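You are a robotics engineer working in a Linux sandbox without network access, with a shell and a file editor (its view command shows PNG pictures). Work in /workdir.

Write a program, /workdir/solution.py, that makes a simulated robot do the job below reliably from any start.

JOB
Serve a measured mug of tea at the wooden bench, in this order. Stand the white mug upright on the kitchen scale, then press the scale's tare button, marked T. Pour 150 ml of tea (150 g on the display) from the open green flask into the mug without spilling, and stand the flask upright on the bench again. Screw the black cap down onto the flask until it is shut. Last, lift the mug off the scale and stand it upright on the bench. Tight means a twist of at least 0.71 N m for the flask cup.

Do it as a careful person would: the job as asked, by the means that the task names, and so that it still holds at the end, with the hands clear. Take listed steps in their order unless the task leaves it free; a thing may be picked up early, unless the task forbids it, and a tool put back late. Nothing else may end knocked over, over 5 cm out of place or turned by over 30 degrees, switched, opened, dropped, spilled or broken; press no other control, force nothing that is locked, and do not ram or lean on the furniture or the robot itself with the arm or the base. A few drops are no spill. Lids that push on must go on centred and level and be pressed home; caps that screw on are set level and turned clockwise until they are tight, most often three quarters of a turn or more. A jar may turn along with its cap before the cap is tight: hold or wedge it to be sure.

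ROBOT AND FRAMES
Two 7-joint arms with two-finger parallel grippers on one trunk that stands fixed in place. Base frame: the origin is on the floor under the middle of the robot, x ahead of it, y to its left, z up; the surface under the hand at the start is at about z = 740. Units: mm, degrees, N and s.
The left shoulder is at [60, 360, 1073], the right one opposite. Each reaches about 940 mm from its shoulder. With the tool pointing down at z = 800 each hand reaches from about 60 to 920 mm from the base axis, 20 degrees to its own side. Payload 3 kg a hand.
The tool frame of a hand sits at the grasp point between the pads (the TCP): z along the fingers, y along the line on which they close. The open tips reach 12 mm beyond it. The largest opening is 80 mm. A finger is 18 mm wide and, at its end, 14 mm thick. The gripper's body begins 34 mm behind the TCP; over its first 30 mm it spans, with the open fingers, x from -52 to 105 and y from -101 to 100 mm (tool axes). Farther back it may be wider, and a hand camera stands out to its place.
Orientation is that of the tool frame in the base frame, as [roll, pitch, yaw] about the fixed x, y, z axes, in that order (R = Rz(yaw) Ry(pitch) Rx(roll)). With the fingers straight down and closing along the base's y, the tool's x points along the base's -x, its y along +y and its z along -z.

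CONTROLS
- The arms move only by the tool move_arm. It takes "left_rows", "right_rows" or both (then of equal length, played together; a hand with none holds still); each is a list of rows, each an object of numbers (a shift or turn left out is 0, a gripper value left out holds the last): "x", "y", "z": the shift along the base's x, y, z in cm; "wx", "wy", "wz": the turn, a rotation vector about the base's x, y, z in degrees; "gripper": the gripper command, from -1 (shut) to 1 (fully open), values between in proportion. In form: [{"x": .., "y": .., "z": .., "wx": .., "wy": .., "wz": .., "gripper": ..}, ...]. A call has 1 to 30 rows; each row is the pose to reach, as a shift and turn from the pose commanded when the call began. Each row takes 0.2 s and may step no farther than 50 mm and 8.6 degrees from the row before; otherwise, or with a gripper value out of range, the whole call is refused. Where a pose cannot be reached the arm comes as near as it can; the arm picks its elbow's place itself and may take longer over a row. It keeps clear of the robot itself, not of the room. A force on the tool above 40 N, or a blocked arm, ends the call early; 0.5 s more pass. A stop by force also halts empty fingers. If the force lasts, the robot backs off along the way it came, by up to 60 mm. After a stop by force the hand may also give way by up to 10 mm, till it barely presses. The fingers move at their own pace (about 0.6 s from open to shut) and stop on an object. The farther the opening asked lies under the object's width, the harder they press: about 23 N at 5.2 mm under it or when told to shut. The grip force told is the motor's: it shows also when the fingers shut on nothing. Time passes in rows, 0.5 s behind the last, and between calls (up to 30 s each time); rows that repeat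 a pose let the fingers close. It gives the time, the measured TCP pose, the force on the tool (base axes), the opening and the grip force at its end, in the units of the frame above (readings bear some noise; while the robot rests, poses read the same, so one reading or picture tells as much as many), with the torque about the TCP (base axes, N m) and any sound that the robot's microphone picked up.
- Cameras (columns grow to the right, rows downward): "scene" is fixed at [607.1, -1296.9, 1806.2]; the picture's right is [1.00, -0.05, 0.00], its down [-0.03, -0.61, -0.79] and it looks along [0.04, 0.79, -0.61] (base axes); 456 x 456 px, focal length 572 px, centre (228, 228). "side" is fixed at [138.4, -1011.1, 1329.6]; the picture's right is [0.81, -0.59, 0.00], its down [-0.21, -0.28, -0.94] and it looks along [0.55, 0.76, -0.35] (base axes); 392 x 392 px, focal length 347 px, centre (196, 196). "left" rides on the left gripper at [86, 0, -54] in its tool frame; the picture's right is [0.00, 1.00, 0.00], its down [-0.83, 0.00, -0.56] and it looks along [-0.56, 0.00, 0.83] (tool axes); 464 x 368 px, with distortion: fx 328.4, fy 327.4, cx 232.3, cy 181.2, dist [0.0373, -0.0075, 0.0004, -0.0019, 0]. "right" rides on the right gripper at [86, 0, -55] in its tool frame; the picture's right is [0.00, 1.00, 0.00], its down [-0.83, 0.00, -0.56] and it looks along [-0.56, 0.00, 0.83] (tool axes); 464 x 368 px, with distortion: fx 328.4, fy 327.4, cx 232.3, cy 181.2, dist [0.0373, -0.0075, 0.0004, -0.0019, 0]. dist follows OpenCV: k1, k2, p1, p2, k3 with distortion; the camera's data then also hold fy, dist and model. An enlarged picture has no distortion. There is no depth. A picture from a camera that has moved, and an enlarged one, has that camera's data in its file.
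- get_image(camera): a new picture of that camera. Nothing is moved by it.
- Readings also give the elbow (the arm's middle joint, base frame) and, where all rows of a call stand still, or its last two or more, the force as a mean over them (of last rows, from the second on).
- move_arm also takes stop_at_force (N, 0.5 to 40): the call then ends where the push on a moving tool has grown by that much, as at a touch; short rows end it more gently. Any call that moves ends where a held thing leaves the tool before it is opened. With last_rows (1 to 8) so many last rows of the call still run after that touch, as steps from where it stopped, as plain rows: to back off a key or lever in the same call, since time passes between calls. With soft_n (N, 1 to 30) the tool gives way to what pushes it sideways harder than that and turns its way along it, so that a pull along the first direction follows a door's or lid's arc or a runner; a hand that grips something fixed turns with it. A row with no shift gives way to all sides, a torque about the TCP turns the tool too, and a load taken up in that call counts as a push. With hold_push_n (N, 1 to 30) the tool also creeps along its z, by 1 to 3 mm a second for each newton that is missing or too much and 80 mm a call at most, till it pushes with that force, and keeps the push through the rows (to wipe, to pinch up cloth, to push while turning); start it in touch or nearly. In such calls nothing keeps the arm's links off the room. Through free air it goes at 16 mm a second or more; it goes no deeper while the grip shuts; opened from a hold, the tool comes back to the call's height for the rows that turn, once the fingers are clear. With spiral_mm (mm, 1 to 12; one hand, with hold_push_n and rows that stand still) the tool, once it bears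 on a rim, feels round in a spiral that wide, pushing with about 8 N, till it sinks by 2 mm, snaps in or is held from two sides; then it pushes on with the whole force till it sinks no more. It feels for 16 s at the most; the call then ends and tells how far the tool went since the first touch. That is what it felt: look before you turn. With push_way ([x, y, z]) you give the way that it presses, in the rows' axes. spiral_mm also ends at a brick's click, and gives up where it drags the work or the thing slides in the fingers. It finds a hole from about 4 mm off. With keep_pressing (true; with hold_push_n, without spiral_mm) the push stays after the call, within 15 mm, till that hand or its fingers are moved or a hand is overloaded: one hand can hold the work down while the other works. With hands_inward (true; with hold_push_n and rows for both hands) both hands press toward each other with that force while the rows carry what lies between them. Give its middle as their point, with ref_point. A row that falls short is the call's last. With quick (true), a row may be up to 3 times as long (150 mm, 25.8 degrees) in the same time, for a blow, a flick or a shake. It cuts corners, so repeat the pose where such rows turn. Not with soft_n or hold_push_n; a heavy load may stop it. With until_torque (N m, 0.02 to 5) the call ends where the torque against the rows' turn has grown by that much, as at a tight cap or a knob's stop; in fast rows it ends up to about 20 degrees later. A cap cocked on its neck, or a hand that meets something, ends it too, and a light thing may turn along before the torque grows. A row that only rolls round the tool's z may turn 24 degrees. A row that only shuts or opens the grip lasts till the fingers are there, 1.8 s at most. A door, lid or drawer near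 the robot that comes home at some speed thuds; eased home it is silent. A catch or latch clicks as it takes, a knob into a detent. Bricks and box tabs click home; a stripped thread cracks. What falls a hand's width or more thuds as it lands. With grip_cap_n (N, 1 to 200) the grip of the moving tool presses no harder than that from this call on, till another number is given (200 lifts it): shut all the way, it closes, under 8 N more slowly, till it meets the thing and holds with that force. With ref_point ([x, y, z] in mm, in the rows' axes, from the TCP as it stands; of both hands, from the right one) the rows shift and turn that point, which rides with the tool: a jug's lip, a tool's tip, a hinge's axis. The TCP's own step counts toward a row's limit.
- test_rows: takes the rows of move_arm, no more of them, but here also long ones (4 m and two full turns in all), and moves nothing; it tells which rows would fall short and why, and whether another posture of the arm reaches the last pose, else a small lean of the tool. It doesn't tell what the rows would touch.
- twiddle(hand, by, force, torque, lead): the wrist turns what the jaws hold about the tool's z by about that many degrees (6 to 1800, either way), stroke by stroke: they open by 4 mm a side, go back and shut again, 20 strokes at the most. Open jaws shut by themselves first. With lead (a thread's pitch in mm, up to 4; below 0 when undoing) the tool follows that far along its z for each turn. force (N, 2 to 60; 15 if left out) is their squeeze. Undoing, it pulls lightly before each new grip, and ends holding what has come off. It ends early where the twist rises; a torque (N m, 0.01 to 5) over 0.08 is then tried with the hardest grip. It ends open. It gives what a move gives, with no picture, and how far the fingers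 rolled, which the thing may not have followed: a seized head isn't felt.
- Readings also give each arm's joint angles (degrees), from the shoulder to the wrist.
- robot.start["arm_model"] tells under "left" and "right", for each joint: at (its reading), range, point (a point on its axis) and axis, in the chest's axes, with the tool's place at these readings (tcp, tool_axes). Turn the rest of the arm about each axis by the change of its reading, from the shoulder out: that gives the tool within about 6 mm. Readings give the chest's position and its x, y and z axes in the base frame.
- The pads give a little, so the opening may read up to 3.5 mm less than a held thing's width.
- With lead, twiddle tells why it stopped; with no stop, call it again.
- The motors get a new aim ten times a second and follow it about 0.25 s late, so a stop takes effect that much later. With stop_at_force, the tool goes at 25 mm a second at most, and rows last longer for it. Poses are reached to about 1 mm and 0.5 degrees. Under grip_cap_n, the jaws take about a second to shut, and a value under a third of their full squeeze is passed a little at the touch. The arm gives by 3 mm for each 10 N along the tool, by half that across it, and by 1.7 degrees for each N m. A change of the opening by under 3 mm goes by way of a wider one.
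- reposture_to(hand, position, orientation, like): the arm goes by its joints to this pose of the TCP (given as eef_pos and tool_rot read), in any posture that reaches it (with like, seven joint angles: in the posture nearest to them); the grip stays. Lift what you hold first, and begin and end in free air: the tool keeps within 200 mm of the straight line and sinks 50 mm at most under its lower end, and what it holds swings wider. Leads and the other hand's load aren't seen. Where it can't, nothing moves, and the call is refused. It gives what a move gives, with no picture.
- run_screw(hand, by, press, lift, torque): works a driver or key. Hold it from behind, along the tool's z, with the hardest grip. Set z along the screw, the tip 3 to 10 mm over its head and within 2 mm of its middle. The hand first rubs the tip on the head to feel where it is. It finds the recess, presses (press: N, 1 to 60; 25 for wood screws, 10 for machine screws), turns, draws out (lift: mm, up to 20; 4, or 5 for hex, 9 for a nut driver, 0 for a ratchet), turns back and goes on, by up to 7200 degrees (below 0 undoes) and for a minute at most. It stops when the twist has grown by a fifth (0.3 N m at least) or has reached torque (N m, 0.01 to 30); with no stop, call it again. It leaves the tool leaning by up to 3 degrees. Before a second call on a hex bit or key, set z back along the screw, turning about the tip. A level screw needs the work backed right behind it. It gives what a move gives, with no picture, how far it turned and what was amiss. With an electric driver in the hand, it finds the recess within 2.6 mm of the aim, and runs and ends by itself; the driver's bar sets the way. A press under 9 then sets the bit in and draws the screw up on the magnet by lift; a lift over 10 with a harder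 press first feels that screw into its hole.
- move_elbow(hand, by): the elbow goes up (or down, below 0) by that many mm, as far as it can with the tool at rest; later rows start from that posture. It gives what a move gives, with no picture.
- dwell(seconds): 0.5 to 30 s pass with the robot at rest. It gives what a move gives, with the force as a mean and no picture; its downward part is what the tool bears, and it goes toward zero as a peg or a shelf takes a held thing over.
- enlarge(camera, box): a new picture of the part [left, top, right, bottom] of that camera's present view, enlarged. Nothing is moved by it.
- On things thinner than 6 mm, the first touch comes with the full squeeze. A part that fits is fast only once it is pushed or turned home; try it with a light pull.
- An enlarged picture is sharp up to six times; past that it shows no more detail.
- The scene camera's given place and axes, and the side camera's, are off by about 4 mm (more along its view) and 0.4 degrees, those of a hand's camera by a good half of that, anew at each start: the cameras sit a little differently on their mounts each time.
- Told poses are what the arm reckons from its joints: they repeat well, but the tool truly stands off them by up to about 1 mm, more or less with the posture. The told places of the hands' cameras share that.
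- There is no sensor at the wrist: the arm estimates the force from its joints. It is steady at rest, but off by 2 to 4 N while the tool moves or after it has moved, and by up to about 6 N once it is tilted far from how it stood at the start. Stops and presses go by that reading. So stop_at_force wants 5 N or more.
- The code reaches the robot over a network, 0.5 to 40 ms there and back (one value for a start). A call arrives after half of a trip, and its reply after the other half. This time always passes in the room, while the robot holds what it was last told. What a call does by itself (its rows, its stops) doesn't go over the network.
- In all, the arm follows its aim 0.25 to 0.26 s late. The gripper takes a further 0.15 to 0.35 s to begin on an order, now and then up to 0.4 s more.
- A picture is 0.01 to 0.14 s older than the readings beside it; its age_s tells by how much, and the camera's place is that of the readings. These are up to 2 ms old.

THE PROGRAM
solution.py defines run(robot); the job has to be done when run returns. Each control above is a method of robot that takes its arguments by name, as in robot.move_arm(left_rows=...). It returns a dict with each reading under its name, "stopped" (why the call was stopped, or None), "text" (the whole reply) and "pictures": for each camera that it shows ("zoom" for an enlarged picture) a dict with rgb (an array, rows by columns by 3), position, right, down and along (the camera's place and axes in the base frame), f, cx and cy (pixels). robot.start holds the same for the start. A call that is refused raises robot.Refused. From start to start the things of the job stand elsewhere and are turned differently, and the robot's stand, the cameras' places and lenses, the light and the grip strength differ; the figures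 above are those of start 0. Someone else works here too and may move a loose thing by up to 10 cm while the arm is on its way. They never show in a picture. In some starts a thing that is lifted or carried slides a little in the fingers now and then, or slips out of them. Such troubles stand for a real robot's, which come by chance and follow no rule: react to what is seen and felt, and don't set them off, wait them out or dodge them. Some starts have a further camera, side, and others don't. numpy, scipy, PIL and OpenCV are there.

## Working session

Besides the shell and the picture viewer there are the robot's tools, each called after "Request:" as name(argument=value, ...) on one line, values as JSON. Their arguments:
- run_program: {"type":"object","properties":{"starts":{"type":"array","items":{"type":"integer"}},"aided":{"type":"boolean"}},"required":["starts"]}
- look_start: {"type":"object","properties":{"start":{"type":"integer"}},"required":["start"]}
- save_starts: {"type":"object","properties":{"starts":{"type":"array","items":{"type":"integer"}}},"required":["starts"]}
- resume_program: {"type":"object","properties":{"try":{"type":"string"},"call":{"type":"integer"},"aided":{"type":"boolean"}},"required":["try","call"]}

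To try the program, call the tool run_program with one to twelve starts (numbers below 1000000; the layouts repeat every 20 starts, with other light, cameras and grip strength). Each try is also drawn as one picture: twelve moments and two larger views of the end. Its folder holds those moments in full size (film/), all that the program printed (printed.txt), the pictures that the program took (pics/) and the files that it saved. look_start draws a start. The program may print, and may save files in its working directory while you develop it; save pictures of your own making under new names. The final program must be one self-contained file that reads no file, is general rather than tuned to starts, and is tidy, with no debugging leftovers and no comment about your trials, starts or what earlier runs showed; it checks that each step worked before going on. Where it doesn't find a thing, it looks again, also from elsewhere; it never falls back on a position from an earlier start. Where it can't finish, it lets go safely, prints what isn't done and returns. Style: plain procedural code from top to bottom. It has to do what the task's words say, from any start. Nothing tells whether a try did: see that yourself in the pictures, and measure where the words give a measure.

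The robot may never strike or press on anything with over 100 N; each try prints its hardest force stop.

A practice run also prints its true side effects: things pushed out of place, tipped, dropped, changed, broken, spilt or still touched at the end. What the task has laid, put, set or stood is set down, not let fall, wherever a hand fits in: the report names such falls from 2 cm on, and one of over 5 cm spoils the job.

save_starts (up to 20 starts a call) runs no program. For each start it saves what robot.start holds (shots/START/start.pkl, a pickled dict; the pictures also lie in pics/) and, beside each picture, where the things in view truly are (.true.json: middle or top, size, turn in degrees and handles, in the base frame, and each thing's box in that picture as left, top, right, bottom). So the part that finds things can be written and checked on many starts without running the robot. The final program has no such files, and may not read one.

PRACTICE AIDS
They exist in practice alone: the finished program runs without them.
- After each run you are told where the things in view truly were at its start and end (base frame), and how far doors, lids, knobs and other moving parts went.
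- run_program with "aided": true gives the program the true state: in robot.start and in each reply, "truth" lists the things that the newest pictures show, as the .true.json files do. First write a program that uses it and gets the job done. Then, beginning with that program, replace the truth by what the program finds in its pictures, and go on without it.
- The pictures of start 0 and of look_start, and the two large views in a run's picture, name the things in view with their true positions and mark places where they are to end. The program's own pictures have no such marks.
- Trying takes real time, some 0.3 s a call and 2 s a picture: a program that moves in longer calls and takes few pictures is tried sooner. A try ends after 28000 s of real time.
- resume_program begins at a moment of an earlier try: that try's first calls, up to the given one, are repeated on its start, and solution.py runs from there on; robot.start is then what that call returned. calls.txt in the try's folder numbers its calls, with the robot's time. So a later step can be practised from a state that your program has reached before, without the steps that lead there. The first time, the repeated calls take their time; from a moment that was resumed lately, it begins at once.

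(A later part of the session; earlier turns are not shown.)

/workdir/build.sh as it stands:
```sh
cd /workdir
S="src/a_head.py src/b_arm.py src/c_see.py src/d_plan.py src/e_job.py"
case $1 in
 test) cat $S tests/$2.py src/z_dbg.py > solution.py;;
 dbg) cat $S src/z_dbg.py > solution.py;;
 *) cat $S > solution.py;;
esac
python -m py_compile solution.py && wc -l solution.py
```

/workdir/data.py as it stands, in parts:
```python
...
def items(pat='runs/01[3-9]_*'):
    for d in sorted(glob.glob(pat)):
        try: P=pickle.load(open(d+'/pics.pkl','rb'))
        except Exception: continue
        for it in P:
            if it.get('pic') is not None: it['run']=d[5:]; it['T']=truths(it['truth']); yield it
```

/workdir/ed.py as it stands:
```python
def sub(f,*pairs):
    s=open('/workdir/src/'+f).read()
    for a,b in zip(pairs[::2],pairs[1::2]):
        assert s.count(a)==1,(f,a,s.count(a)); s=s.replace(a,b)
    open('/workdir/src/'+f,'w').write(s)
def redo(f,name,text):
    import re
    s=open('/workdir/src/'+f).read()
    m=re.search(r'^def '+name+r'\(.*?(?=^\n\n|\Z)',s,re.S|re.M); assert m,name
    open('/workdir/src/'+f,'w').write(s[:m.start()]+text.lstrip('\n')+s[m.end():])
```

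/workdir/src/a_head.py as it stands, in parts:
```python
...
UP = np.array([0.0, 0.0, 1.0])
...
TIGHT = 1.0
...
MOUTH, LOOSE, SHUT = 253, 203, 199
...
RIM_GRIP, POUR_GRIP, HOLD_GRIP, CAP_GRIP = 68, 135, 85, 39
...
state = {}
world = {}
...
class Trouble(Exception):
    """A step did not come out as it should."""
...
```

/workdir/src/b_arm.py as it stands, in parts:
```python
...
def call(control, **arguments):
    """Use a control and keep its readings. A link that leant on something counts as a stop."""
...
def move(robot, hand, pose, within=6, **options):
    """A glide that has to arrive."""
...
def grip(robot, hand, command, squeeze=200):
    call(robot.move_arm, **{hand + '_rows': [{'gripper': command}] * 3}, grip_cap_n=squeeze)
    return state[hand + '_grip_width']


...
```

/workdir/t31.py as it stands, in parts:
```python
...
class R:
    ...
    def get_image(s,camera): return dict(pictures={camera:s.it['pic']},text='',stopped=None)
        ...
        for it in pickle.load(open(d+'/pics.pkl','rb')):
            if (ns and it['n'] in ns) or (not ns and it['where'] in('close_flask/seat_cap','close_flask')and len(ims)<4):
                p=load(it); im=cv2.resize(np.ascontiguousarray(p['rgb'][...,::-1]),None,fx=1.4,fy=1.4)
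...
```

View /workdir/runs/033_start158/film.png

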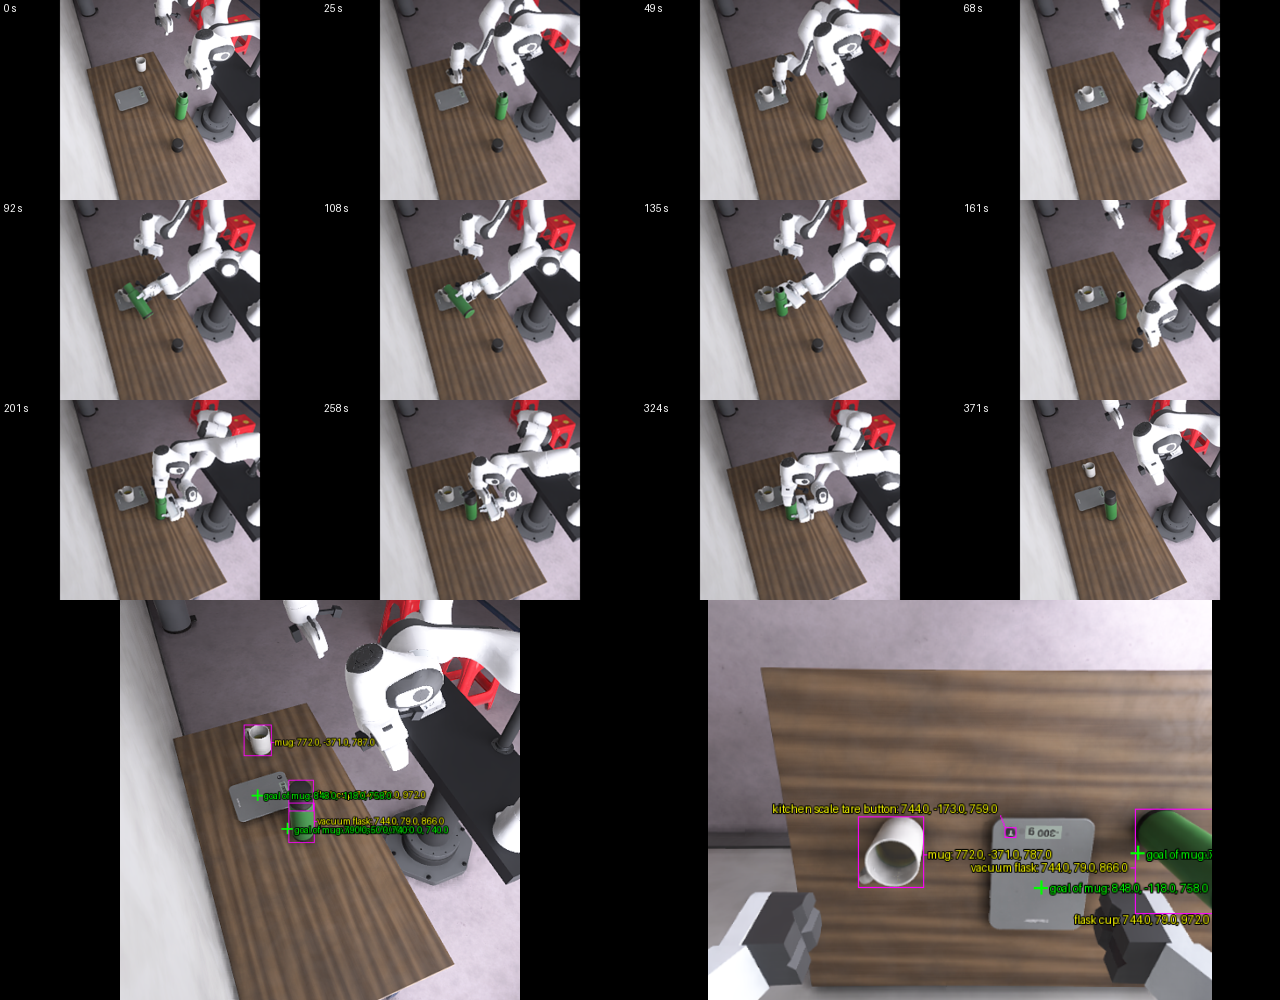

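```bash
cd /workdir
sed -n 190,297p runs/033_start158/calls.txt | awk '{printf "%s %s %s; ", $1,$2,$4}'; ls runs/033_start158/pics | grep png | grep -v zoom | tail -24 | tr '\n' ' '; ls runs/033_start158/film
```

```text
190 168.1 reposture_to; 191 171.4 move_arm; 192 172.4 move_arm; 193 172.4 get_image; 194 173.8 move_arm; 195 173.8 get_image; 196 174.9 move_arm; 197 175.6 move_arm; 198 176.3 move_arm; 199 178.7 move_arm; 200 180.6 move_arm; 201 182.6 move_arm; 202 182.7 get_image; 203 185.4 move_arm; 204 186.7 move_arm; 205 186.8 get_image; 206 188.3 move_arm; 207 188.4 get_image; 208 189.4 move_arm; 209 190.2 move_arm; 210 192.5 move_arm; 211 194.2 move_arm; 212 195.4 move_arm; 213 195.4 get_image; 214 200.0 move_arm; 215 201.4 move_arm; 216 203.0 move_arm; 217 203.0 get_image; 218 204.2 move_arm; 219 208.3 move_arm; 220 210.1 move_arm; 221 211.2 move_arm; 222 215.8 move_arm; 223 217.7 move_arm; 224 222.2 move_arm; 225 223.0 move_arm; 226 224.7 move_arm; 227 229.3 move_arm; 228 231.2 move_arm; 229 235.8 move_arm; 230 236.5 move_arm; 231 258.1 twiddle; 232 259.9 move_arm; 233 261.8 move_arm; 234 263.6 move_arm; 235 265.3 move_arm; 236 266.2 move_arm; 237 270.7 reposture_to; 238 272.6 move_arm; 239 275.4 move_arm; 240 278.8 reposture_to; 241 278.9 get_image; 242 278.9 get_image; 243 283.4 get_image; 244 283.5 get_image; 245 288.1 reposture_to; 246 291.4 move_arm; 247 292.4 move_arm; 248 292.4 get_image; 249 293.8 move_arm; 250 293.9 get_image; 251 294.9 move_arm; 252 297.4 move_arm; 253 298.9 move_arm; 254 301.4 move_arm; 255 301.4 get_image; 256 302.4 move_arm; 257 303.2 move_arm; 258 303.9 move_arm; 259 306.4 move_arm; 260 308.0 move_arm; 261 309.1 move_arm; 262 310.0 move_arm; 263 311.6 move_arm; 264 312.3 move_arm; 265 323.6 twiddle; 266 324.7 move_arm; 267 326.5 move_arm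; 268 326.5 get_image; 269 328.1 move_arm; 270 329.9 move_arm; 271 332.9 move_arm; 272 334.7 move_arm; 273 337.3 move_arm; 274 340.8 reposture_to; 275 345.4 move_arm; 276 345.4 get_image; 277 347.3 move_arm; 278 347.4 get_image; 279 348.6 move_arm; 280 351.1 move_arm; 281 352.8 move_arm; 282 353.8 move_arm; 283 353.8 get_image; 284 355.4 move_arm; 285 355.5 get_image; 286 357.1 move_arm; 287 357.1 get_image; 288 358.9 move_arm; 289 358.9 get_image; 290 362.3 move_arm; 291 363.9 move_arm; 292 365.6 move_arm; 293 367.5 move_arm; 294 367.6 get_image; 295 370.9 move_arm; 296 371.0 get_image; 297 371.0 get_image; 218_right.png 220_right.png 228_left.png 231_left.png 233_left.png 240_left.png 245_left.png 273_left.png 274_right.png 275_left.png 276_right.png 281_right.png 283_right.png 288_left.png 303_left.png 312_right.png 314_right.png 319_right.png 321_right.png 323_right.png 326_right.png 331_right.png 333_left.png 334_right.png 00_0s.png
01_25s.png
02_49s.png
03_68s.png
04_92s.png
05_108s.png
06_135s.png
07_161s.png
08_201s.png
09_258s.png
10_324s.png
11_371s.png
```

```bash
cd /workdir; cat > solution.py <<'EOF'
def show(tag, r):
    print(tag, r['clock'], r['left_eef_pos'], r['left_tool_rot'], r['left_grip_width'], r['left_wrist_force'], r['left_joint angles'], r['left_elbow'], 'R', r['right_eef_pos'], r['right_grip_width'], r['right_wrist_force'], r.get('stopped'), r.get('fingers rolled'))
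def run(robot):
    show('start', robot.start)
    r = robot.twiddle(hand='left', by=720, force=23, torque=1.0, lead=3)
    show('tw', r)
    print(r['text'][:900])
    robot.get_image(camera='left'); robot.get_image(camera='scene')
EOF
```

```text
(no output)
```

Request:
resume_program(try="033_start158", call=230)

```text
start 158: the program ran to its end; ended at 258 s after 3 calls; force stops 0; side effects: none; picture: runs/034_start158/film.png
truly, at the start (base frame, mm): mug middle [665.0, -400.0, 787.0], turned -73.0 degrees; kitchen scale pan top [848.0, -118.0, 758.0], turned -90.0 degrees; kitchen scale tare button middle [744.0, -173.0, 759.0], slid to -0.0 (shut 0.0, open 2.0); vacuum flask middle [558.0, 151.0, 866.0], turned 151.0 degrees; side bench top [790.0, 50.0, 740.0], turned 90.0 degrees; flask cup middle [670.0, 350.0, 773.0], turned 90.0 degrees
truly, at the end (base frame, mm): mug middle [861.0, -128.0, 805.0], turned -35.0 degrees; kitchen scale pan top [848.0, -118.0, 758.0], turned -90.0 degrees; vacuum flask middle [743.0, 80.0, 866.0], turned 35.0 degrees; side bench top [790.0, 50.0, 740.0], turned 90.0 degrees; flask cup middle [743.0, 80.0, 972.0], turned -40.0 degrees; kitchen scale middle [830.0, -118.0, 749.0], turned -90.0 degrees
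truly, parts that move: kitchen scale tare button slides from 0 (shut) to 2 (open) mm: -0 at the start, -0 to 1.4 on the way, -0 at the end
start 236.5 [681.4, 99.6, 982.3] [-179.8, 0.0, 156.8] 80.0 [-0.5, 0.6, -0.1] [14.8, 26.8, 9.3, 94.9, -4.7, 58.7, 2.3] [264.8, 291.9, 1318.0] R [679.3, 99.0, 824.7] 74.1 [-1.2, -1.3, 1.4] None None
tw 258.1 [687.4, 94.7, 982.2] [-179.9, 0.3, 6.9] 0.0 [0.9, -0.6, 2.3] [-3.5, 32.1, 32.3, 91.8, -18.7, 61.9, -139.4] [289.0, 329.9, 1304.1] R [679.4, 98.8, 824.5] 0.0 [-1.2, -0.8, 2.6] the grip shut on nothing 164.0
clock: 258.1
left_eef_pos: [687.4, 94.7, 982.2]
left_tool_rot: [-179.9, 0.3, 6.9]
left_wrist_force: [0.9, -0.6, 2.3]
left_mean force: [0.98, -0.54, 2.56]
left_torque: [0.06, 0.04, 0.08]
left_grip_width: 0.0
left_finger_force: 17.6
left_joint angles: [-3.5, 32.1, 32.3, 91.8, -18.7, 61.9, -139.4]
left_elbow: [289.0, 329.9, 1304.1]
right_eef_pos: [679.4, 98.8, 824.5]
right_tool_rot: [-0.9, -89.9, 177.3]
right_wrist_force: [-1.2, -0.8, 2.6]
right_mean force: [-1.45, -0.34, 2.42]
right_torque: [0.5, 0.39, 0.16]
right_grip_width: 0.0
right_finger_force: 17.3
right_joint angles: [59.2, 59.3, -16.1, 87.1, -115.1, 60.9, -23.4]
right_elbow: [240.1, -103.9, 1166.0]
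chest position: [0.1, -0.1, 1072.8]
chest axes: [[1.0, 0.0, 0.0], [0.0, 1.0, 0.0], [0.0, 0.0, 1.0]]
fingers rolled: 164.0
strokes: 2
stopped: the grip shut on nothing
```

View /workdir/runs/033_start158/film/09_258s.png

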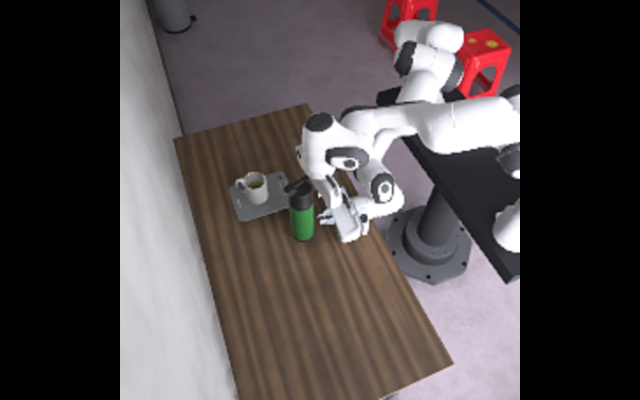

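```bash
cd /workdir
cat > solution.py <<'EOF'
import numpy as np
def show(robot, tag, r):
    t = robot.get_image(camera='scene')['truth']
    d = {x['name']: x for x in t} if isinstance(t, list) else t
    if tag == 'start': print(t)
    f = [(k[:8], v.get('middle', v.get('centre')), v.get('turn', v.get('yaw'))) for k, v in d.items() if 'flask' in k]
    print(tag, r['left_eef_pos'], r['left_tool_rot'][2], r['left_grip_width'], r['left_finger_force'], 'T', r['left_torque'][2], r['right_torque'][2], 'F', r['left_wrist_force'], 'R', r['right_grip_width'], r['right_finger_force'], f)
def run(robot):
    show(robot, 'start', robot.start)
    r = robot.move_arm(left_rows=[{'gripper': -1}] * 3)
    show(robot, 'shut', r)
    for k in range(5):
        r = robot.move_arm(left_rows=[{'wz': -7.0 * j} for j in (1, 2)])
        show(robot, k, r)
    for k in range(16):
        r = robot.move_arm(left_rows=[{'wz': -2.5 * j} for j in (1, 2)])
        show(robot, k, r)
EOF
```

```text
(no output)
```

Request:
resume_program(try="033_start158", call=230, aided=true)

```text
start 158: the program ran to its end; ended at 259 s after 45 calls; force stops 0; side effects: flask is still touched; flask/cap is still touched; picture: runs/035_start158/film.png
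truly, at the start (base frame, mm): mug middle [665.0, -400.0, 787.0], turned -73.0 degrees; kitchen scale pan top [848.0, -118.0, 758.0], turned -90.0 degrees; kitchen scale tare button middle [744.0, -173.0, 759.0], slid to -0.0 (shut 0.0, open 2.0); vacuum flask middle [558.0, 151.0, 866.0], turned 151.0 degrees; side bench top [790.0, 50.0, 740.0], turned 90.0 degrees; flask cup middle [670.0, 350.0, 773.0], turned 90.0 degrees
truly, at the end (base frame, mm): mug middle [861.0, -128.0, 805.0], turned -35.0 degrees; kitchen scale pan top [848.0, -118.0, 758.0], turned -90.0 degrees; kitchen scale tare button middle [744.0, -173.0, 759.0], slid to -0.0 (shut 0.0, open 2.0); vacuum flask middle [681.0, 98.0, 868.0], turned 119.0 degrees; side bench top [790.0, 50.0, 740.0], turned 90.0 degrees; flask cup middle [676.0, 99.0, 973.0], turned 44.0 degrees; kitchen scale middle [830.0, -118.0, 749.0], turned -90.0 degrees
truly, parts that move: kitchen scale tare button slides from 0 (shut) to 2 (open) mm: -0 at the start, -0 to -0 on the way, -0 at the end
.4 72.5 20.4 T 1.12 -0.83 F [1.4, 2.1, 2.1] R 74.3 22.0 [('vacuum f', [683.0, 99.0, 867.0], 141.0), ('flask cu', [682.0, 99.0, 972.0], 75.0)]
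2 [681.8, 99.8, 982.4] 74.0 71.6 18.7 T 1.31 -0.97 F [1.0, 0.5, 1.2] R 74.3 22.6 [('vacuum f', [682.0, 99.0, 867.0], 140.0), ('flask cu', [682.0, 99.0, 972.0], 74.0)]
3 [682.2, 100.2, 982.4] 69.6 71.6 18.6 T 1.35 -1.05 F [0.8, -1.3, 0.3] R 74.3 21.8 [('vacuum f', [683.0, 99.0, 867.0], 140.0), ('flask cu', [682.0, 99.0, 972.0], 70.0)]
4 [682.3, 100.0, 982.1] 64.4 71.6 19.3 T 1.49 -1.12 F [-1.4, -1.8, 0.5] R 74.3 22.2 [('vacuum f', [683.0, 99.0, 867.0], 140.0), ('flask cu', [683.0, 99.0, 972.0], 65.0)]
5 [682.1, 100.9, 982.4] 59.7 72.7 20.1 T 1.38 -1.41 F [1.8, 1.7, 1.3] R 74.3 21.6 [('vacuum f', [682.0, 98.0, 867.0], 139.0), ('flask cu', [681.0, 98.0, 972.0], 64.0)]
6 [683.3, 101.9, 982.8] 54.7 73.3 21.9 T 1.57 -1.42 F [5.2, 3.0, 0.9] R 74.3 22.3 [('vacuum f', [681.0, 97.0, 867.0], 139.0), ('flask cu', [680.0, 97.0, 972.0], 64.0)]
7 [684.2, 102.7, 983.1] 49.2 72.5 20.2 T 1.24 -0.94 F [5.7, 4.8, 1.1] R 74.3 21.7 [('vacuum f', [680.0, 97.0, 867.0], 140.0), ('flask cu', [678.0, 95.0, 973.0], 65.0)]
8 [683.3, 102.6, 983.7] 43.6 71.6 17.8 T 0.88 -0.66 F [7.3, 3.5, -0.4] R 74.3 21.8 [('vacuum f', [679.0, 97.0, 868.0], 140.0), ('flask cu', [675.0, 95.0, 973.0], 66.0)]
9 [683.4, 101.6, 983.7] 39.0 71.6 19.2 T 1.25 -0.87 F [4.3, 3.8, 2.0] R 74.3 22.6 [('vacuum f', [680.0, 98.0, 868.0], 140.0), ('flask cu', [677.0, 96.0, 973.0], 65.0)]
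10 [683.0, 101.1, 983.5] 34.7 72.0 19.5 T 1.74 -1.28 F [3.6, 1.9, 0.6] R 74.3 21.6 [('vacuum f', [680.0, 98.0, 867.0], 140.0), ('flask cu', [678.0, 97.0, 973.0], 65.0)]
11 [683.1, 100.2, 983.6] 28.5 72.5 20.4 T 0.87 -0.53 F [3.9, 1.9, 1.9] R 74.5 22.3 [('vacuum f', [681.0, 98.0, 867.0], 135.0), ('flask cu', [677.0, 97.0, 973.0], 61.0)]
12 [683.4, 100.0, 983.6] 24.0 72.5 20.6 T 1.27 -1.04 F [3.5, 0.7, 0.7] R 74.1 22.2 [('vacuum f', [681.0, 98.0, 868.0], 131.0), ('flask cu', [677.0, 97.0, 973.0], 56.0)]
13 [682.7, 99.9, 984.0] 17.6 72.7 21.0 T 0.65 -0.3 F [2.8, 0.6, -0.1] R 73.5 20.4 [('vacuum f', [680.0, 98.0, 868.0], 126.0), ('flask cu', [676.0, 98.0, 973.0], 51.0)]
14 [683.1, 99.9, 984.0] 14.1 72.7 21.2 T 1.02 -0.87 F [3.4, 1.4, 2.4] R 73.1 18.9 [('vacuum f', [681.0, 98.0, 868.0], 123.0), ('flask cu', [676.0, 98.0, 973.0], 48.0)]
15 [683.6, 100.2, 984.6] 9.5 72.7 20.6 T 1.37 -1.07 F [4.5, 1.1, 0.5] R 73.5 21.1 [('vacuum f', [681.0, 98.0, 868.0], 119.0), ('flask cu', [676.0, 99.0, 973.0], 44.0)]
```

```bash
cd /workdir; grep -v "^\[{" runs/035_start158/printed.txt | head -10 | cut -c1-230; ls tests
```

```text
start [681.4, 99.6, 982.3] 156.8 80.0 0.1 T 0.2 0.23 F [-0.5, 0.6, -0.1] R 74.1 22.0 [('vacuum f', [683.0, 100.0, 866.0], 144.0), ('flask cu', [683.0, 100.0, 973.0], 149.0)]
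shut [681.3, 99.5, 982.1] 157.3 73.3 21.9 T 0.01 0.16 F [0.2, 0.2, 0.3] R 74.1 22.1 [('vacuum f', [683.0, 100.0, 866.0], 144.0), ('flask cu', [683.0, 100.0, 973.0], 149.0)]
0 [681.5, 99.7, 982.0] 143.1 73.3 22.2 T 0.17 0.01 F [0.3, 0.0, 1.4] R 74.1 22.2 [('vacuum f', [683.0, 99.0, 867.0], 144.0), ('flask cu', [683.0, 99.0, 973.0], 135.0)]
1 [681.5, 99.7, 981.8] 129.1 73.3 22.0 T 0.15 0.06 F [-0.1, 0.5, 2.5] R 74.1 21.9 [('vacuum f', [683.0, 99.0, 867.0], 144.0), ('flask cu', [683.0, 99.0, 973.0], 121.0)]
2 [681.7, 99.8, 981.9] 115.0 73.3 22.5 T 0.31 -0.01 F [1.0, 0.9, 1.8] R 74.1 21.7 [('vacuum f', [683.0, 99.0, 867.0], 143.0), ('flask cu', [683.0, 99.0, 972.0], 107.0)]
3 [681.9, 100.0, 981.8] 101.4 73.3 21.4 T 0.26 0.0 F [1.2, -0.6, 0.9] R 74.1 21.9 [('vacuum f', [683.0, 99.0, 867.0], 143.0), ('flask cu', [683.0, 99.0, 972.0], 94.0)]
4 [682.1, 100.2, 981.6] 88.5 73.3 22.3 T 0.77 -0.73 F [0.6, -0.9, 1.2] R 74.1 21.8 [('vacuum f', [683.0, 99.0, 867.0], 142.0), ('flask cu', [683.0, 99.0, 972.0], 81.0)]
0 [681.9, 100.3, 981.5] 84.0 73.3 21.9 T 1.21 -1.0 F [0.1, -2.1, 1.5] R 74.3 22.1 [('vacuum f', [683.0, 99.0, 867.0], 141.0), ('flask cu', [682.0, 99.0, 972.0], 76.0)]
1 [681.7, 100.2, 982.0] 78.4 72.5 20.4 T 1.12 -0.83 F [1.4, 2.1, 2.1] R 74.3 22.0 [('vacuum f', [683.0, 99.0, 867.0], 141.0), ('flask cu', [682.0, 99.0, 972.0], 75.0)]
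2 [681.8, 99.8, 982.4] 74.0 71.6 18.7 T 1.31 -0.97 F [1.0, 0.5, 1.2] R 74.3 22.6 [('vacuum f', [682.0, 99.0, 867.0], 140.0), ('flask cu', [682.0, 99.0, 972.0], 74.0)]
capforce.py
caponly.py
carry.py
drop.py
fault.py
mugpics.py
quarter.py
spiral.py
```

```bash
cd /workdir; cat src/z_dbg.py | head -70; cat tests/caponly.py; grep -h -i "twiddle" runs/031_start12[4-7]/log.txt | cut -c1-330 | head -8
```

```text
# ================= development wrapper
import pickle, sys as _sys, time as _time
LOGF = open('log.txt', 'w'); TRUTH = globals().get('TRUTH', {}); _PICS = []; _LAST = {}
_KEY = {'mug': 'mug', 'flask': 'vacuum flask', 'cap': 'flask cup'}
class _Spy:
    def __init__(s, r): s._r = r; s.start = r.start; s.Refused = r.Refused; s.n = 0; s.note(r.start)
    def note(s, r):
        T = {t['name']: t for t in r.get('truth', [])}; TRUTH.update(T); return T
    def __getattr__(s, name):
        f = getattr(s._r, name)
        def g(**kw):
            fr = _sys._getframe(1); st = []
            while fr and fr.f_code.co_name not in ('_run', 'run'):
                if fr.f_code.co_name not in ('call', 'glide', 'glide_on', 'see', 'g', '<lambda>', '<listcomp>', '<dictcomp>'): st.append(fr.f_code.co_name)
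                fr = fr.f_back
            r = f(**kw); s.n += 1; T = s.note(r); where = '/'.join(st[::-1])
            if name in ('get_image', 'enlarge'):
                _PICS.append(dict(n=s.n, pic=list(r['pictures'].values())[0] if name == 'get_image' or s.n % 4 == 0 else None, cam=kw['camera'], kind=name, where=where, truth=T, world=dict(world), shift=dict(mounts), held=[held['hand']] if held else [], load=dict(held),
                                  state={k: v for k, v in state.items() if k.startswith(HANDS)}))
                if name == 'get_image': LOGF.write('%d pic %s %s\n' % (s.n, kw['camera'], where))
            else:
                h = kw.get('hand') or ('left' if 'left_rows' in kw else 'right'); fm = lambda v: ','.join('%.0f' % a for a in v)
                line = '%d %.0fs %s %s p=%s F=%s w=%.1f q=%s' % (s.n, r['clock'], where, h[0], fm(r[h + '_eef_pos']), fm(r[h + '_wrist_force']), r[h + '_grip_width'], fm(r[h + '_joint angles']))
                if load_of(h) and _KEY[load_of(h)] in T:
                    t = T[_KEY[load_of(h)]]; R = Rotation.from_euler('xyz', r[h + '_tool_rot'], degrees=True)
                    line += ' IN=%s tilt=%s' % (fm(R.inv().apply(np.array(t['centre']) - r[h + '_eef_pos'])), t.get('tilt'))
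                for k, v in r.items():
                    if v and (k in ('stopped', 'heard') or not (k.startswith(('left_', 'right_', 'chest')) or 'joints allow' in k or k in ('text', 'clock', 'truth', 'pictures'))): line += ' [%s: %s]' % (k, str(v)[:150])
                line += ''.join(' {%s}' % l for l in r['text'].splitlines() if ':' not in l and l.strip())
                if 'close_flask' in where and r['right_grip_width'] < 79 and 'vacuum flask' in T and ('grip_flask' in where or 'tighten' in where or 'seat' in where):
                    t = T['vacuum flask']; v = Rotation.from_euler('xyz', r['right_tool_rot'], degrees=True).inv().apply(np.array(t['centre']) - r['right_eef_pos']); c = T.get('flask cup', {})
                    line += ' HOLD=%.0f,%.0f w%.1f fy%s t%s cy%s cz%s Tz=%.2f/%.2f' % (v[2], v[1], r['right_grip_width'], t.get('yaw'), t.get('tilt'), c.get('yaw'), c.get('centre', [0] * 3)[2], r['left_torque'][2], r['right_torque'][2])
                LOGF.write(line + '\n')
            for k, n in list(_KEY.items()) + [('scale', 'kitchen scale pan')]:
                if n in T:
                    p = np.array(T[n].get('centre', T[n].get('top')), float)
                    if k in _LAST and k != held.get('name') and np.linalg.norm(p - _LAST[k]) > 4: LOGF.write('   JUMP %s %s -> %s yaw %s tilt %s\n' % (k, _LAST[k], p, T[n].get('yaw'), T[n].get('tilt')))
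                    _LAST[k] = p
            LOGF.flush(); return r
        return g
def _true(name):
    k = {'neck': 'flask'}.get(name, name); t = TRUTH.get(_KEY.get(k, 'kitchen scale pan'))
    if not t: return np.full(3, np.nan)
    p = np.array(t.get('centre', t.get('top')), float) - [0, 0, {'mug': 47, 'flask': 126, 'cap': 33}.get(k, 0)]
    return p - 19 * toward(t['yaw']) if k == 'mug' else p
_measure, _search = measure, search; _S = {}
def search(pictures, name, feet, turns=(0,)):
    r = _search(pictures, name, feet, turns); _S[name] = r[0]
    if name == 'handle': LOGF.write('   HANDLE %s true %s s=%.2f\n' % (r[2], TRUTH.get('mug', {}).get('yaw'), r[0]))
    elif len(pictures) > 1 and 700 < r[1][2] < 800: LOGF.write('   FIND %s s=%.2f %s e=%.0f\n' % (name, r[0], r[1], apart(r[1], _true(name))))
    return r
def measure(picture, name, feet, ways):
    try: f = _measure(picture, name, feet, ways)
    except Trouble: LOGF.write('   MEASURE %s failed s=%.2f\n' % (name, _S[name])); raise
    LOGF.write('   MEASURE %s s=%.2f %s e=%s\n' % (name, _S[name], f.round(1), (f - _true(name)).round(1))); return f
_check = check_load; _see = see
def check_load(robot):
    g = {}
    def tr(frame, event, arg):
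        if frame.f_code is not _check.__code__: return None
        def loc(frame, event, arg):
            if 'scores' in frame.f_locals: g.update(frame.f_locals)
            return loc
        return loc
    _sys.settrace(tr)
    try: _check(robot)
    finally:
        _sys.settrace(None)
        if g: LOGF.write('   LOAD %s s=%.2f %s\n' % (g['name'], g['scores'].max(), g['offsets'][g['scores'].argmax()]))

def mug_on_scale(robot): pass
def tare(robot): pass
def mug_on_bench(robot): pass
def pour(robot):
    world['tea'] = 0
    lift(robot, 'left', 'flask', grip_flask(robot, 'left', POUR_GRIP), 45)
    stand_flask(robot)
```

```bash
cd /workdir; for d in runs/031_start12[4-9] runs/031_start130; do echo $d; grep "tighten" $d/log.txt | grep -v JUMP | sed -e 's/close_flask\///' -e 's/ p=.*q=[-0-9,]*//' -e 's/the twist at the wrist rose to the torque asked for/TQ/' | cut -c1-170 | tail -n 4; done
```

```text
runs/031_start124
233 238s tighten/move l HOLD=3,-0 w74.1 fy-124.0 t0 cy147.0 cz973.0 Tz=0.04/-0.50
234 239s tighten/move l HOLD=3,-0 w74.1 fy-124.0 t0 cy147.0 cz973.0 Tz=0.14/-0.46
235 261s tighten l [stopped: TQ] [fingers rolled: 85.0] [strokes: 4] HOLD=3,0 w74.3 fy-139.0 t0 cy52.0 cz972.0 Tz=0.27/-0.60
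236 274s tighten l [stopped: TQ] [fingers rolled: 7.0] [strokes: 2] HOLD=3,0 w74.3 fy-139.0 t0 cy52.0 cz972.0 Tz=0.02/-0.37
runs/031_start125
244 249s tighten/move l HOLD=3,0 w74.5 fy-18.0 t0 cy147.0 cz973.0 Tz=-0.02/-0.35
245 250s tighten/move l HOLD=3,0 w74.5 fy-18.0 t0 cy147.0 cz973.0 Tz=-0.08/-0.27
246 264s tighten l [stopped: TQ] [fingers rolled: 85.0] [strokes: 3] HOLD=4,0 w74.1 fy-21.0 t0 cy69.0 cz972.0 Tz=-0.08/-0.25
247 275s tighten l [stopped: TQ] [fingers rolled: 1.0] [strokes: 2] HOLD=3,-1 w74.1 fy-21.0 t0 cy69.0 cz972.0 Tz=0.05/-0.34
runs/031_start126
233 237s tighten/move l HOLD=4,1 w73.9 fy-176.0 t0 cy-173.0 cz973.0 Tz=0.18/-0.02
234 238s tighten/move l HOLD=4,1 w73.9 fy-176.0 t0 cy-173.0 cz973.0 Tz=0.15/0.11
235 252s tighten l [stopped: TQ] [fingers rolled: 85.0] [strokes: 3] HOLD=4,1 w74.2 fy169.0 t0 cy92.0 cz972.0 Tz=0.15/-0.30
236 264s tighten l [stopped: TQ] [fingers rolled: 1.0] [strokes: 2] HOLD=4,1 w74.2 fy169.0 t0 cy92.0 cz972.0 Tz=0.10/-0.09
runs/031_start127
230 229s tighten/move l HOLD=3,0 w74.1 fy-11.0 t0 cy148.0 cz973.0 Tz=-0.01/0.40
231 230s tighten/move l HOLD=3,0 w74.1 fy-11.0 t0 cy148.0 cz973.0 Tz=-0.02/0.36
232 246s tighten l [stopped: TQ] [fingers rolled: 85.0] [strokes: 3] HOLD=3,0 w73.4 fy-20.0 t0 cy59.0 cz972.0 Tz=-0.04/0.42
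233 257s tighten l [stopped: TQ] [fingers rolled: 1.0] [strokes: 2] HOLD=3,1 w73.6 fy-21.0 t0 cy58.0 cz972.0 Tz=-0.04/0.20
runs/031_start128
248 253s tighten/move l HOLD=3,-0 w74.5 fy-114.0 t0 cy146.0 cz973.0 Tz=-0.19/-0.13
249 254s tighten/move l HOLD=3,-0 w74.5 fy-114.0 t0 cy146.0 cz973.0 Tz=-0.14/-0.10
250 268s tighten l [stopped: TQ] [fingers rolled: 88.0] [strokes: 3] HOLD=3,-0 w74.3 fy-119.0 t0 cy63.0 cz972.0 Tz=-0.08/0.05
251 280s tighten l [stopped: TQ] [fingers rolled: 1.0] [strokes: 2] HOLD=3,-0 w74.2 fy-119.0 t0 cy62.0 cz972.0 Tz=-0.11/-0.07
runs/031_start129
236 239s tighten/move l HOLD=3,-0 w73.9 fy-21.0 t0 cy150.0 cz973.0 Tz=0.05/-0.40
237 239s tighten/move l HOLD=3,-0 w73.9 fy-21.0 t0 cy150.0 cz973.0 Tz=-0.19/-0.46
238 254s tighten l [stopped: TQ] [fingers rolled: 84.0] [strokes: 3] HOLD=3,0 w74.2 fy-35.0 t0 cy56.0 cz972.0 Tz=-0.03/-0.25
239 265s tighten l [stopped: TQ] [fingers rolled: 1.0] [strokes: 2] HOLD=2,-0 w74.4 fy-36.0 t0 cy55.0 cz972.0 Tz=0.07/-0.59
runs/031_start130
271 288s tighten/move l HOLD=3,1 w74.5 fy-37.0 t0 cy144.0 cz973.0 Tz=0.10/-0.57
272 289s tighten/move l HOLD=3,1 w74.5 fy-37.0 t0 cy144.0 cz973.0 Tz=0.08/-0.49
273 304s tighten l [stopped: TQ] [fingers rolled: 89.0] [strokes: 3] HOLD=4,1 w74.5 fy-39.0 t0 cy61.0 cz972.0 Tz=0.05/-0.36
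274 316s tighten l [stopped: TQ] [fingers rolled: 1.0] [strokes: 2] HOLD=4,1 w74.5 fy-39.0 t0 cy61.0 cz972.0 Tz=0.12/-0.12
```

```bash
cd /workdir; cat > e2.py <<'EOF'
from ed import *
redo('e_job.py', 'tighten', '''
def twist():
    """The twist between the two hands about the upright, in N m."""
    return (state['left_torque'][2] - state['right_torque'][2]) / 2


def tighten(robot, turn):
    """Press and turn the cap down its thread in long strokes, and in short steps once it begins to bind."""
    stroke = [{'wz': -4.0 * k} for k in range(1, 31)]
    for _ in range(8):
        if grip(robot, 'left', -1) < 64 or not 72 < state['right_grip_width'] < 78:
            raise Trouble('the flask and its cap are not firm in the hands')
        slack = twist()
        if call(robot.move_arm, left_rows=stroke, hold_push_n=8, until_torque=TIGHT / 2)['stopped']:
            for _ in range(6):
                call(robot.move_arm, left_rows=[{'wz': -3.0}])
                if twist() - slack > TIGHT:
                    return
        grip(robot, 'left', 1)
        move(robot, 'left', (world['flask'] + (LOOSE + CAP_GRIP) * UP, turn), within=1.5)
    raise Trouble('the cap does not get tight')
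''')
sub('z_dbg.py', "r['left_torque'][2], r['right_torque'][2])", "r['left_torque'][2], r['right_torque'][2]) + ' tw=%.2f ff=%.0f yaw=%.0f' % ((r['left_torque'][2] - r['right_torque'][2]) / 2, r['right_finger_force'], r['left_tool_rot'][2])")
EOF
python e2.py; sh build.sh test caponly
cat > tg.sh <<'EOF'
for d in "$@"; do echo $d; grep "tighten" $d/log.txt | grep -v "JUMP\|tighten/move" | sed -e 's/close_flask\///' -e 's/ F=.*q=[-0-9,]*//' -e 's/ p=[-0-9]*,[-0-9]*,/ z/' -e 's/\[stopped: \(.\{30\}\)[^]]*\]/[\1]/' -e 's/tighten//' | cut -c1-190 | tail -n ${N:-6}; done
EOF
```

```text
1389 solution.py
```

Request:
run_program(starts=[158,124,126,129], aided=true)

```text
start 158: the program ran to its end; ended at 161 s after 89 calls; force stops 0; side effects: none; picture: runs/036_start158/film.png
truly, at the start (base frame, mm): mug middle [665.0, -400.0, 787.0], turned -73.0 degrees; kitchen scale pan top [848.0, -118.0, 758.0], turned -90.0 degrees; kitchen scale tare button middle [744.0, -173.0, 759.0], slid to -0.0 (shut 0.0, open 2.0); vacuum flask middle [558.0, 151.0, 866.0], turned 151.0 degrees; side bench top [790.0, 50.0, 740.0], turned 90.0 degrees; flask cup middle [670.0, 350.0, 773.0], turned 90.0 degrees
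truly, at the end (base frame, mm): mug middle [665.0, -400.0, 787.0], turned -73.0 degrees; kitchen scale pan top [848.0, -118.0, 758.0], turned -90.0 degrees; kitchen scale tare button middle [744.0, -173.0, 759.0], slid to -0.0 (shut 0.0, open 2.0); vacuum flask middle [602.0, 98.0, 866.0], turned 143.0 degrees; side bench top [790.0, 50.0, 740.0], turned 90.0 degrees; flask cup middle [602.0, 98.0, 972.0], turned 77.0 degrees
truly, parts that move: kitchen scale tare button slides from 0 (shut) to 2 (open) mm: -0 at the start, -0 to -0 on the way, -0 at the end
Done: 0 g of tea served, flask shut.

start 124: the program ran to its end; ended at 160 s after 91 calls; force stops 0; side effects: none; picture: runs/036_start124/film.png
truly, at the start (base frame, mm): mug middle [632.0, -248.0, 787.0], turned -167.0 degrees; kitchen scale pan top [848.0, -104.0, 758.0], turned -90.0 degrees; kitchen scale tare button middle [744.0, -159.0, 759.0], slid to -0.0 (shut 0.0, open 2.0); vacuum flask middle [910.0, 166.0, 866.0], turned -107.0 degrees; side bench top [790.0, 0.0, 740.0], turned 90.0 degrees; flask cup middle [670.0, 300.0, 773.0], turned 90.0 degrees
truly, at the end (base frame, mm): mug middle [632.0, -248.0, 787.0], turned -167.0 degrees; kitchen scale pan top [848.0, -104.0, 758.0], turned -90.0 degrees; kitchen scale tare button middle [744.0, -159.0, 759.0], slid to -0.0 (shut 0.0, open 2.0); vacuum flask middle [641.0, 38.0, 866.0], turned -126.0 degrees; side bench top [790.0, 0.0, 740.0], turned 90.0 degrees; flask cup middle [641.0, 38.0, 972.0], turned 74.0 degrees
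truly, parts that move: kitchen scale tare button slides from 0 (shut) to 2 (open) mm: -0 at the start, -0 to -0 on the way, -0 at the end
Done: 0 g of tea served, flask shut.

start 126: the program ran to its end; ended at 270 s after 159 calls; force stops 0; side effects: none; picture: runs/036_start126/film.png
truly, at the start (base frame, mm): mug middle [514.0, -222.0, 787.0], turned -127.0 degrees; kitchen scale pan top [739.0, -150.0, 758.0], turned -90.0 degrees; kitchen scale tare button middle [635.0, -205.0, 759.0], slid to -0.0 (shut 0.0, open 2.0); vacuum flask middle [688.0, 50.0, 866.0], turned -159.0 degrees; side bench top [540.0, -100.0, 740.0], turned 90.0 degrees; flask cup middle [420.0, 200.0, 773.0], turned 90.0 degrees
truly, at the end (base frame, mm): mug middle [514.0, -222.0, 787.0], turned -127.0 degrees; kitchen scale pan top [739.0, -150.0, 758.0], turned -90.0 degrees; kitchen scale tare button middle [635.0, -205.0, 759.0], slid to -0.0 (shut 0.0, open 2.0); vacuum flask middle [665.0, 0.0, 866.0], turned -168.0 degrees; side bench top [540.0, -100.0, 740.0], turned 90.0 degrees; flask cup middle [665.0, 0.0, 972.0], turned -66.0 degrees
truly, parts that move: kitchen scale tare button slides from 0 (shut) to 2 (open) mm: -0 at the start, -0 to -0 on the way, -0 at the end
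While trying to screw the cap on: the cap has slipped out of the fingers.
Done: 0 g of tea served, flask shut.

start 129: the program ran to its end; ended at 163 s after 94 calls; force stops 0; side effects: none; picture: runs/036_start129/film.png
truly, at the start (base frame, mm): mug middle [644.0, -428.0, 787.0], turned -10.0 degrees; kitchen scale pan top [722.0, -100.0, 758.0], turned -90.0 degrees; kitchen scale tare button middle [618.0, -155.0, 759.0], slid to -0.0 (shut 0.0, open 2.0); vacuum flask middle [656.0, 134.0, 866.0], turned -6.0 degrees; side bench top [790.0, -50.0, 740.0], turned 90.0 degrees; flask cup middle [670.0, 250.0, 773.0], turned 90.0 degrees
truly, at the end (base frame, mm): mug middle [644.0, -428.0, 787.0], turned -10.0 degrees; kitchen scale pan top [722.0, -100.0, 758.0], turned -90.0 degrees; kitchen scale tare button middle [618.0, -155.0, 759.0], slid to -0.0 (shut 0.0, open 2.0); vacuum flask middle [582.0, 60.0, 866.0], turned -28.0 degrees; side bench top [790.0, -50.0, 740.0], turned 90.0 degrees; flask cup middle [582.0, 60.0, 972.0], turned 73.0 degrees
truly, parts that move: kitchen scale tare button slides from 0 (shut) to 2 (open) mm: -0 at the start, -0 to -0 on the way, -0 at the end
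Done: 0 g of tea served, flask shut.
```

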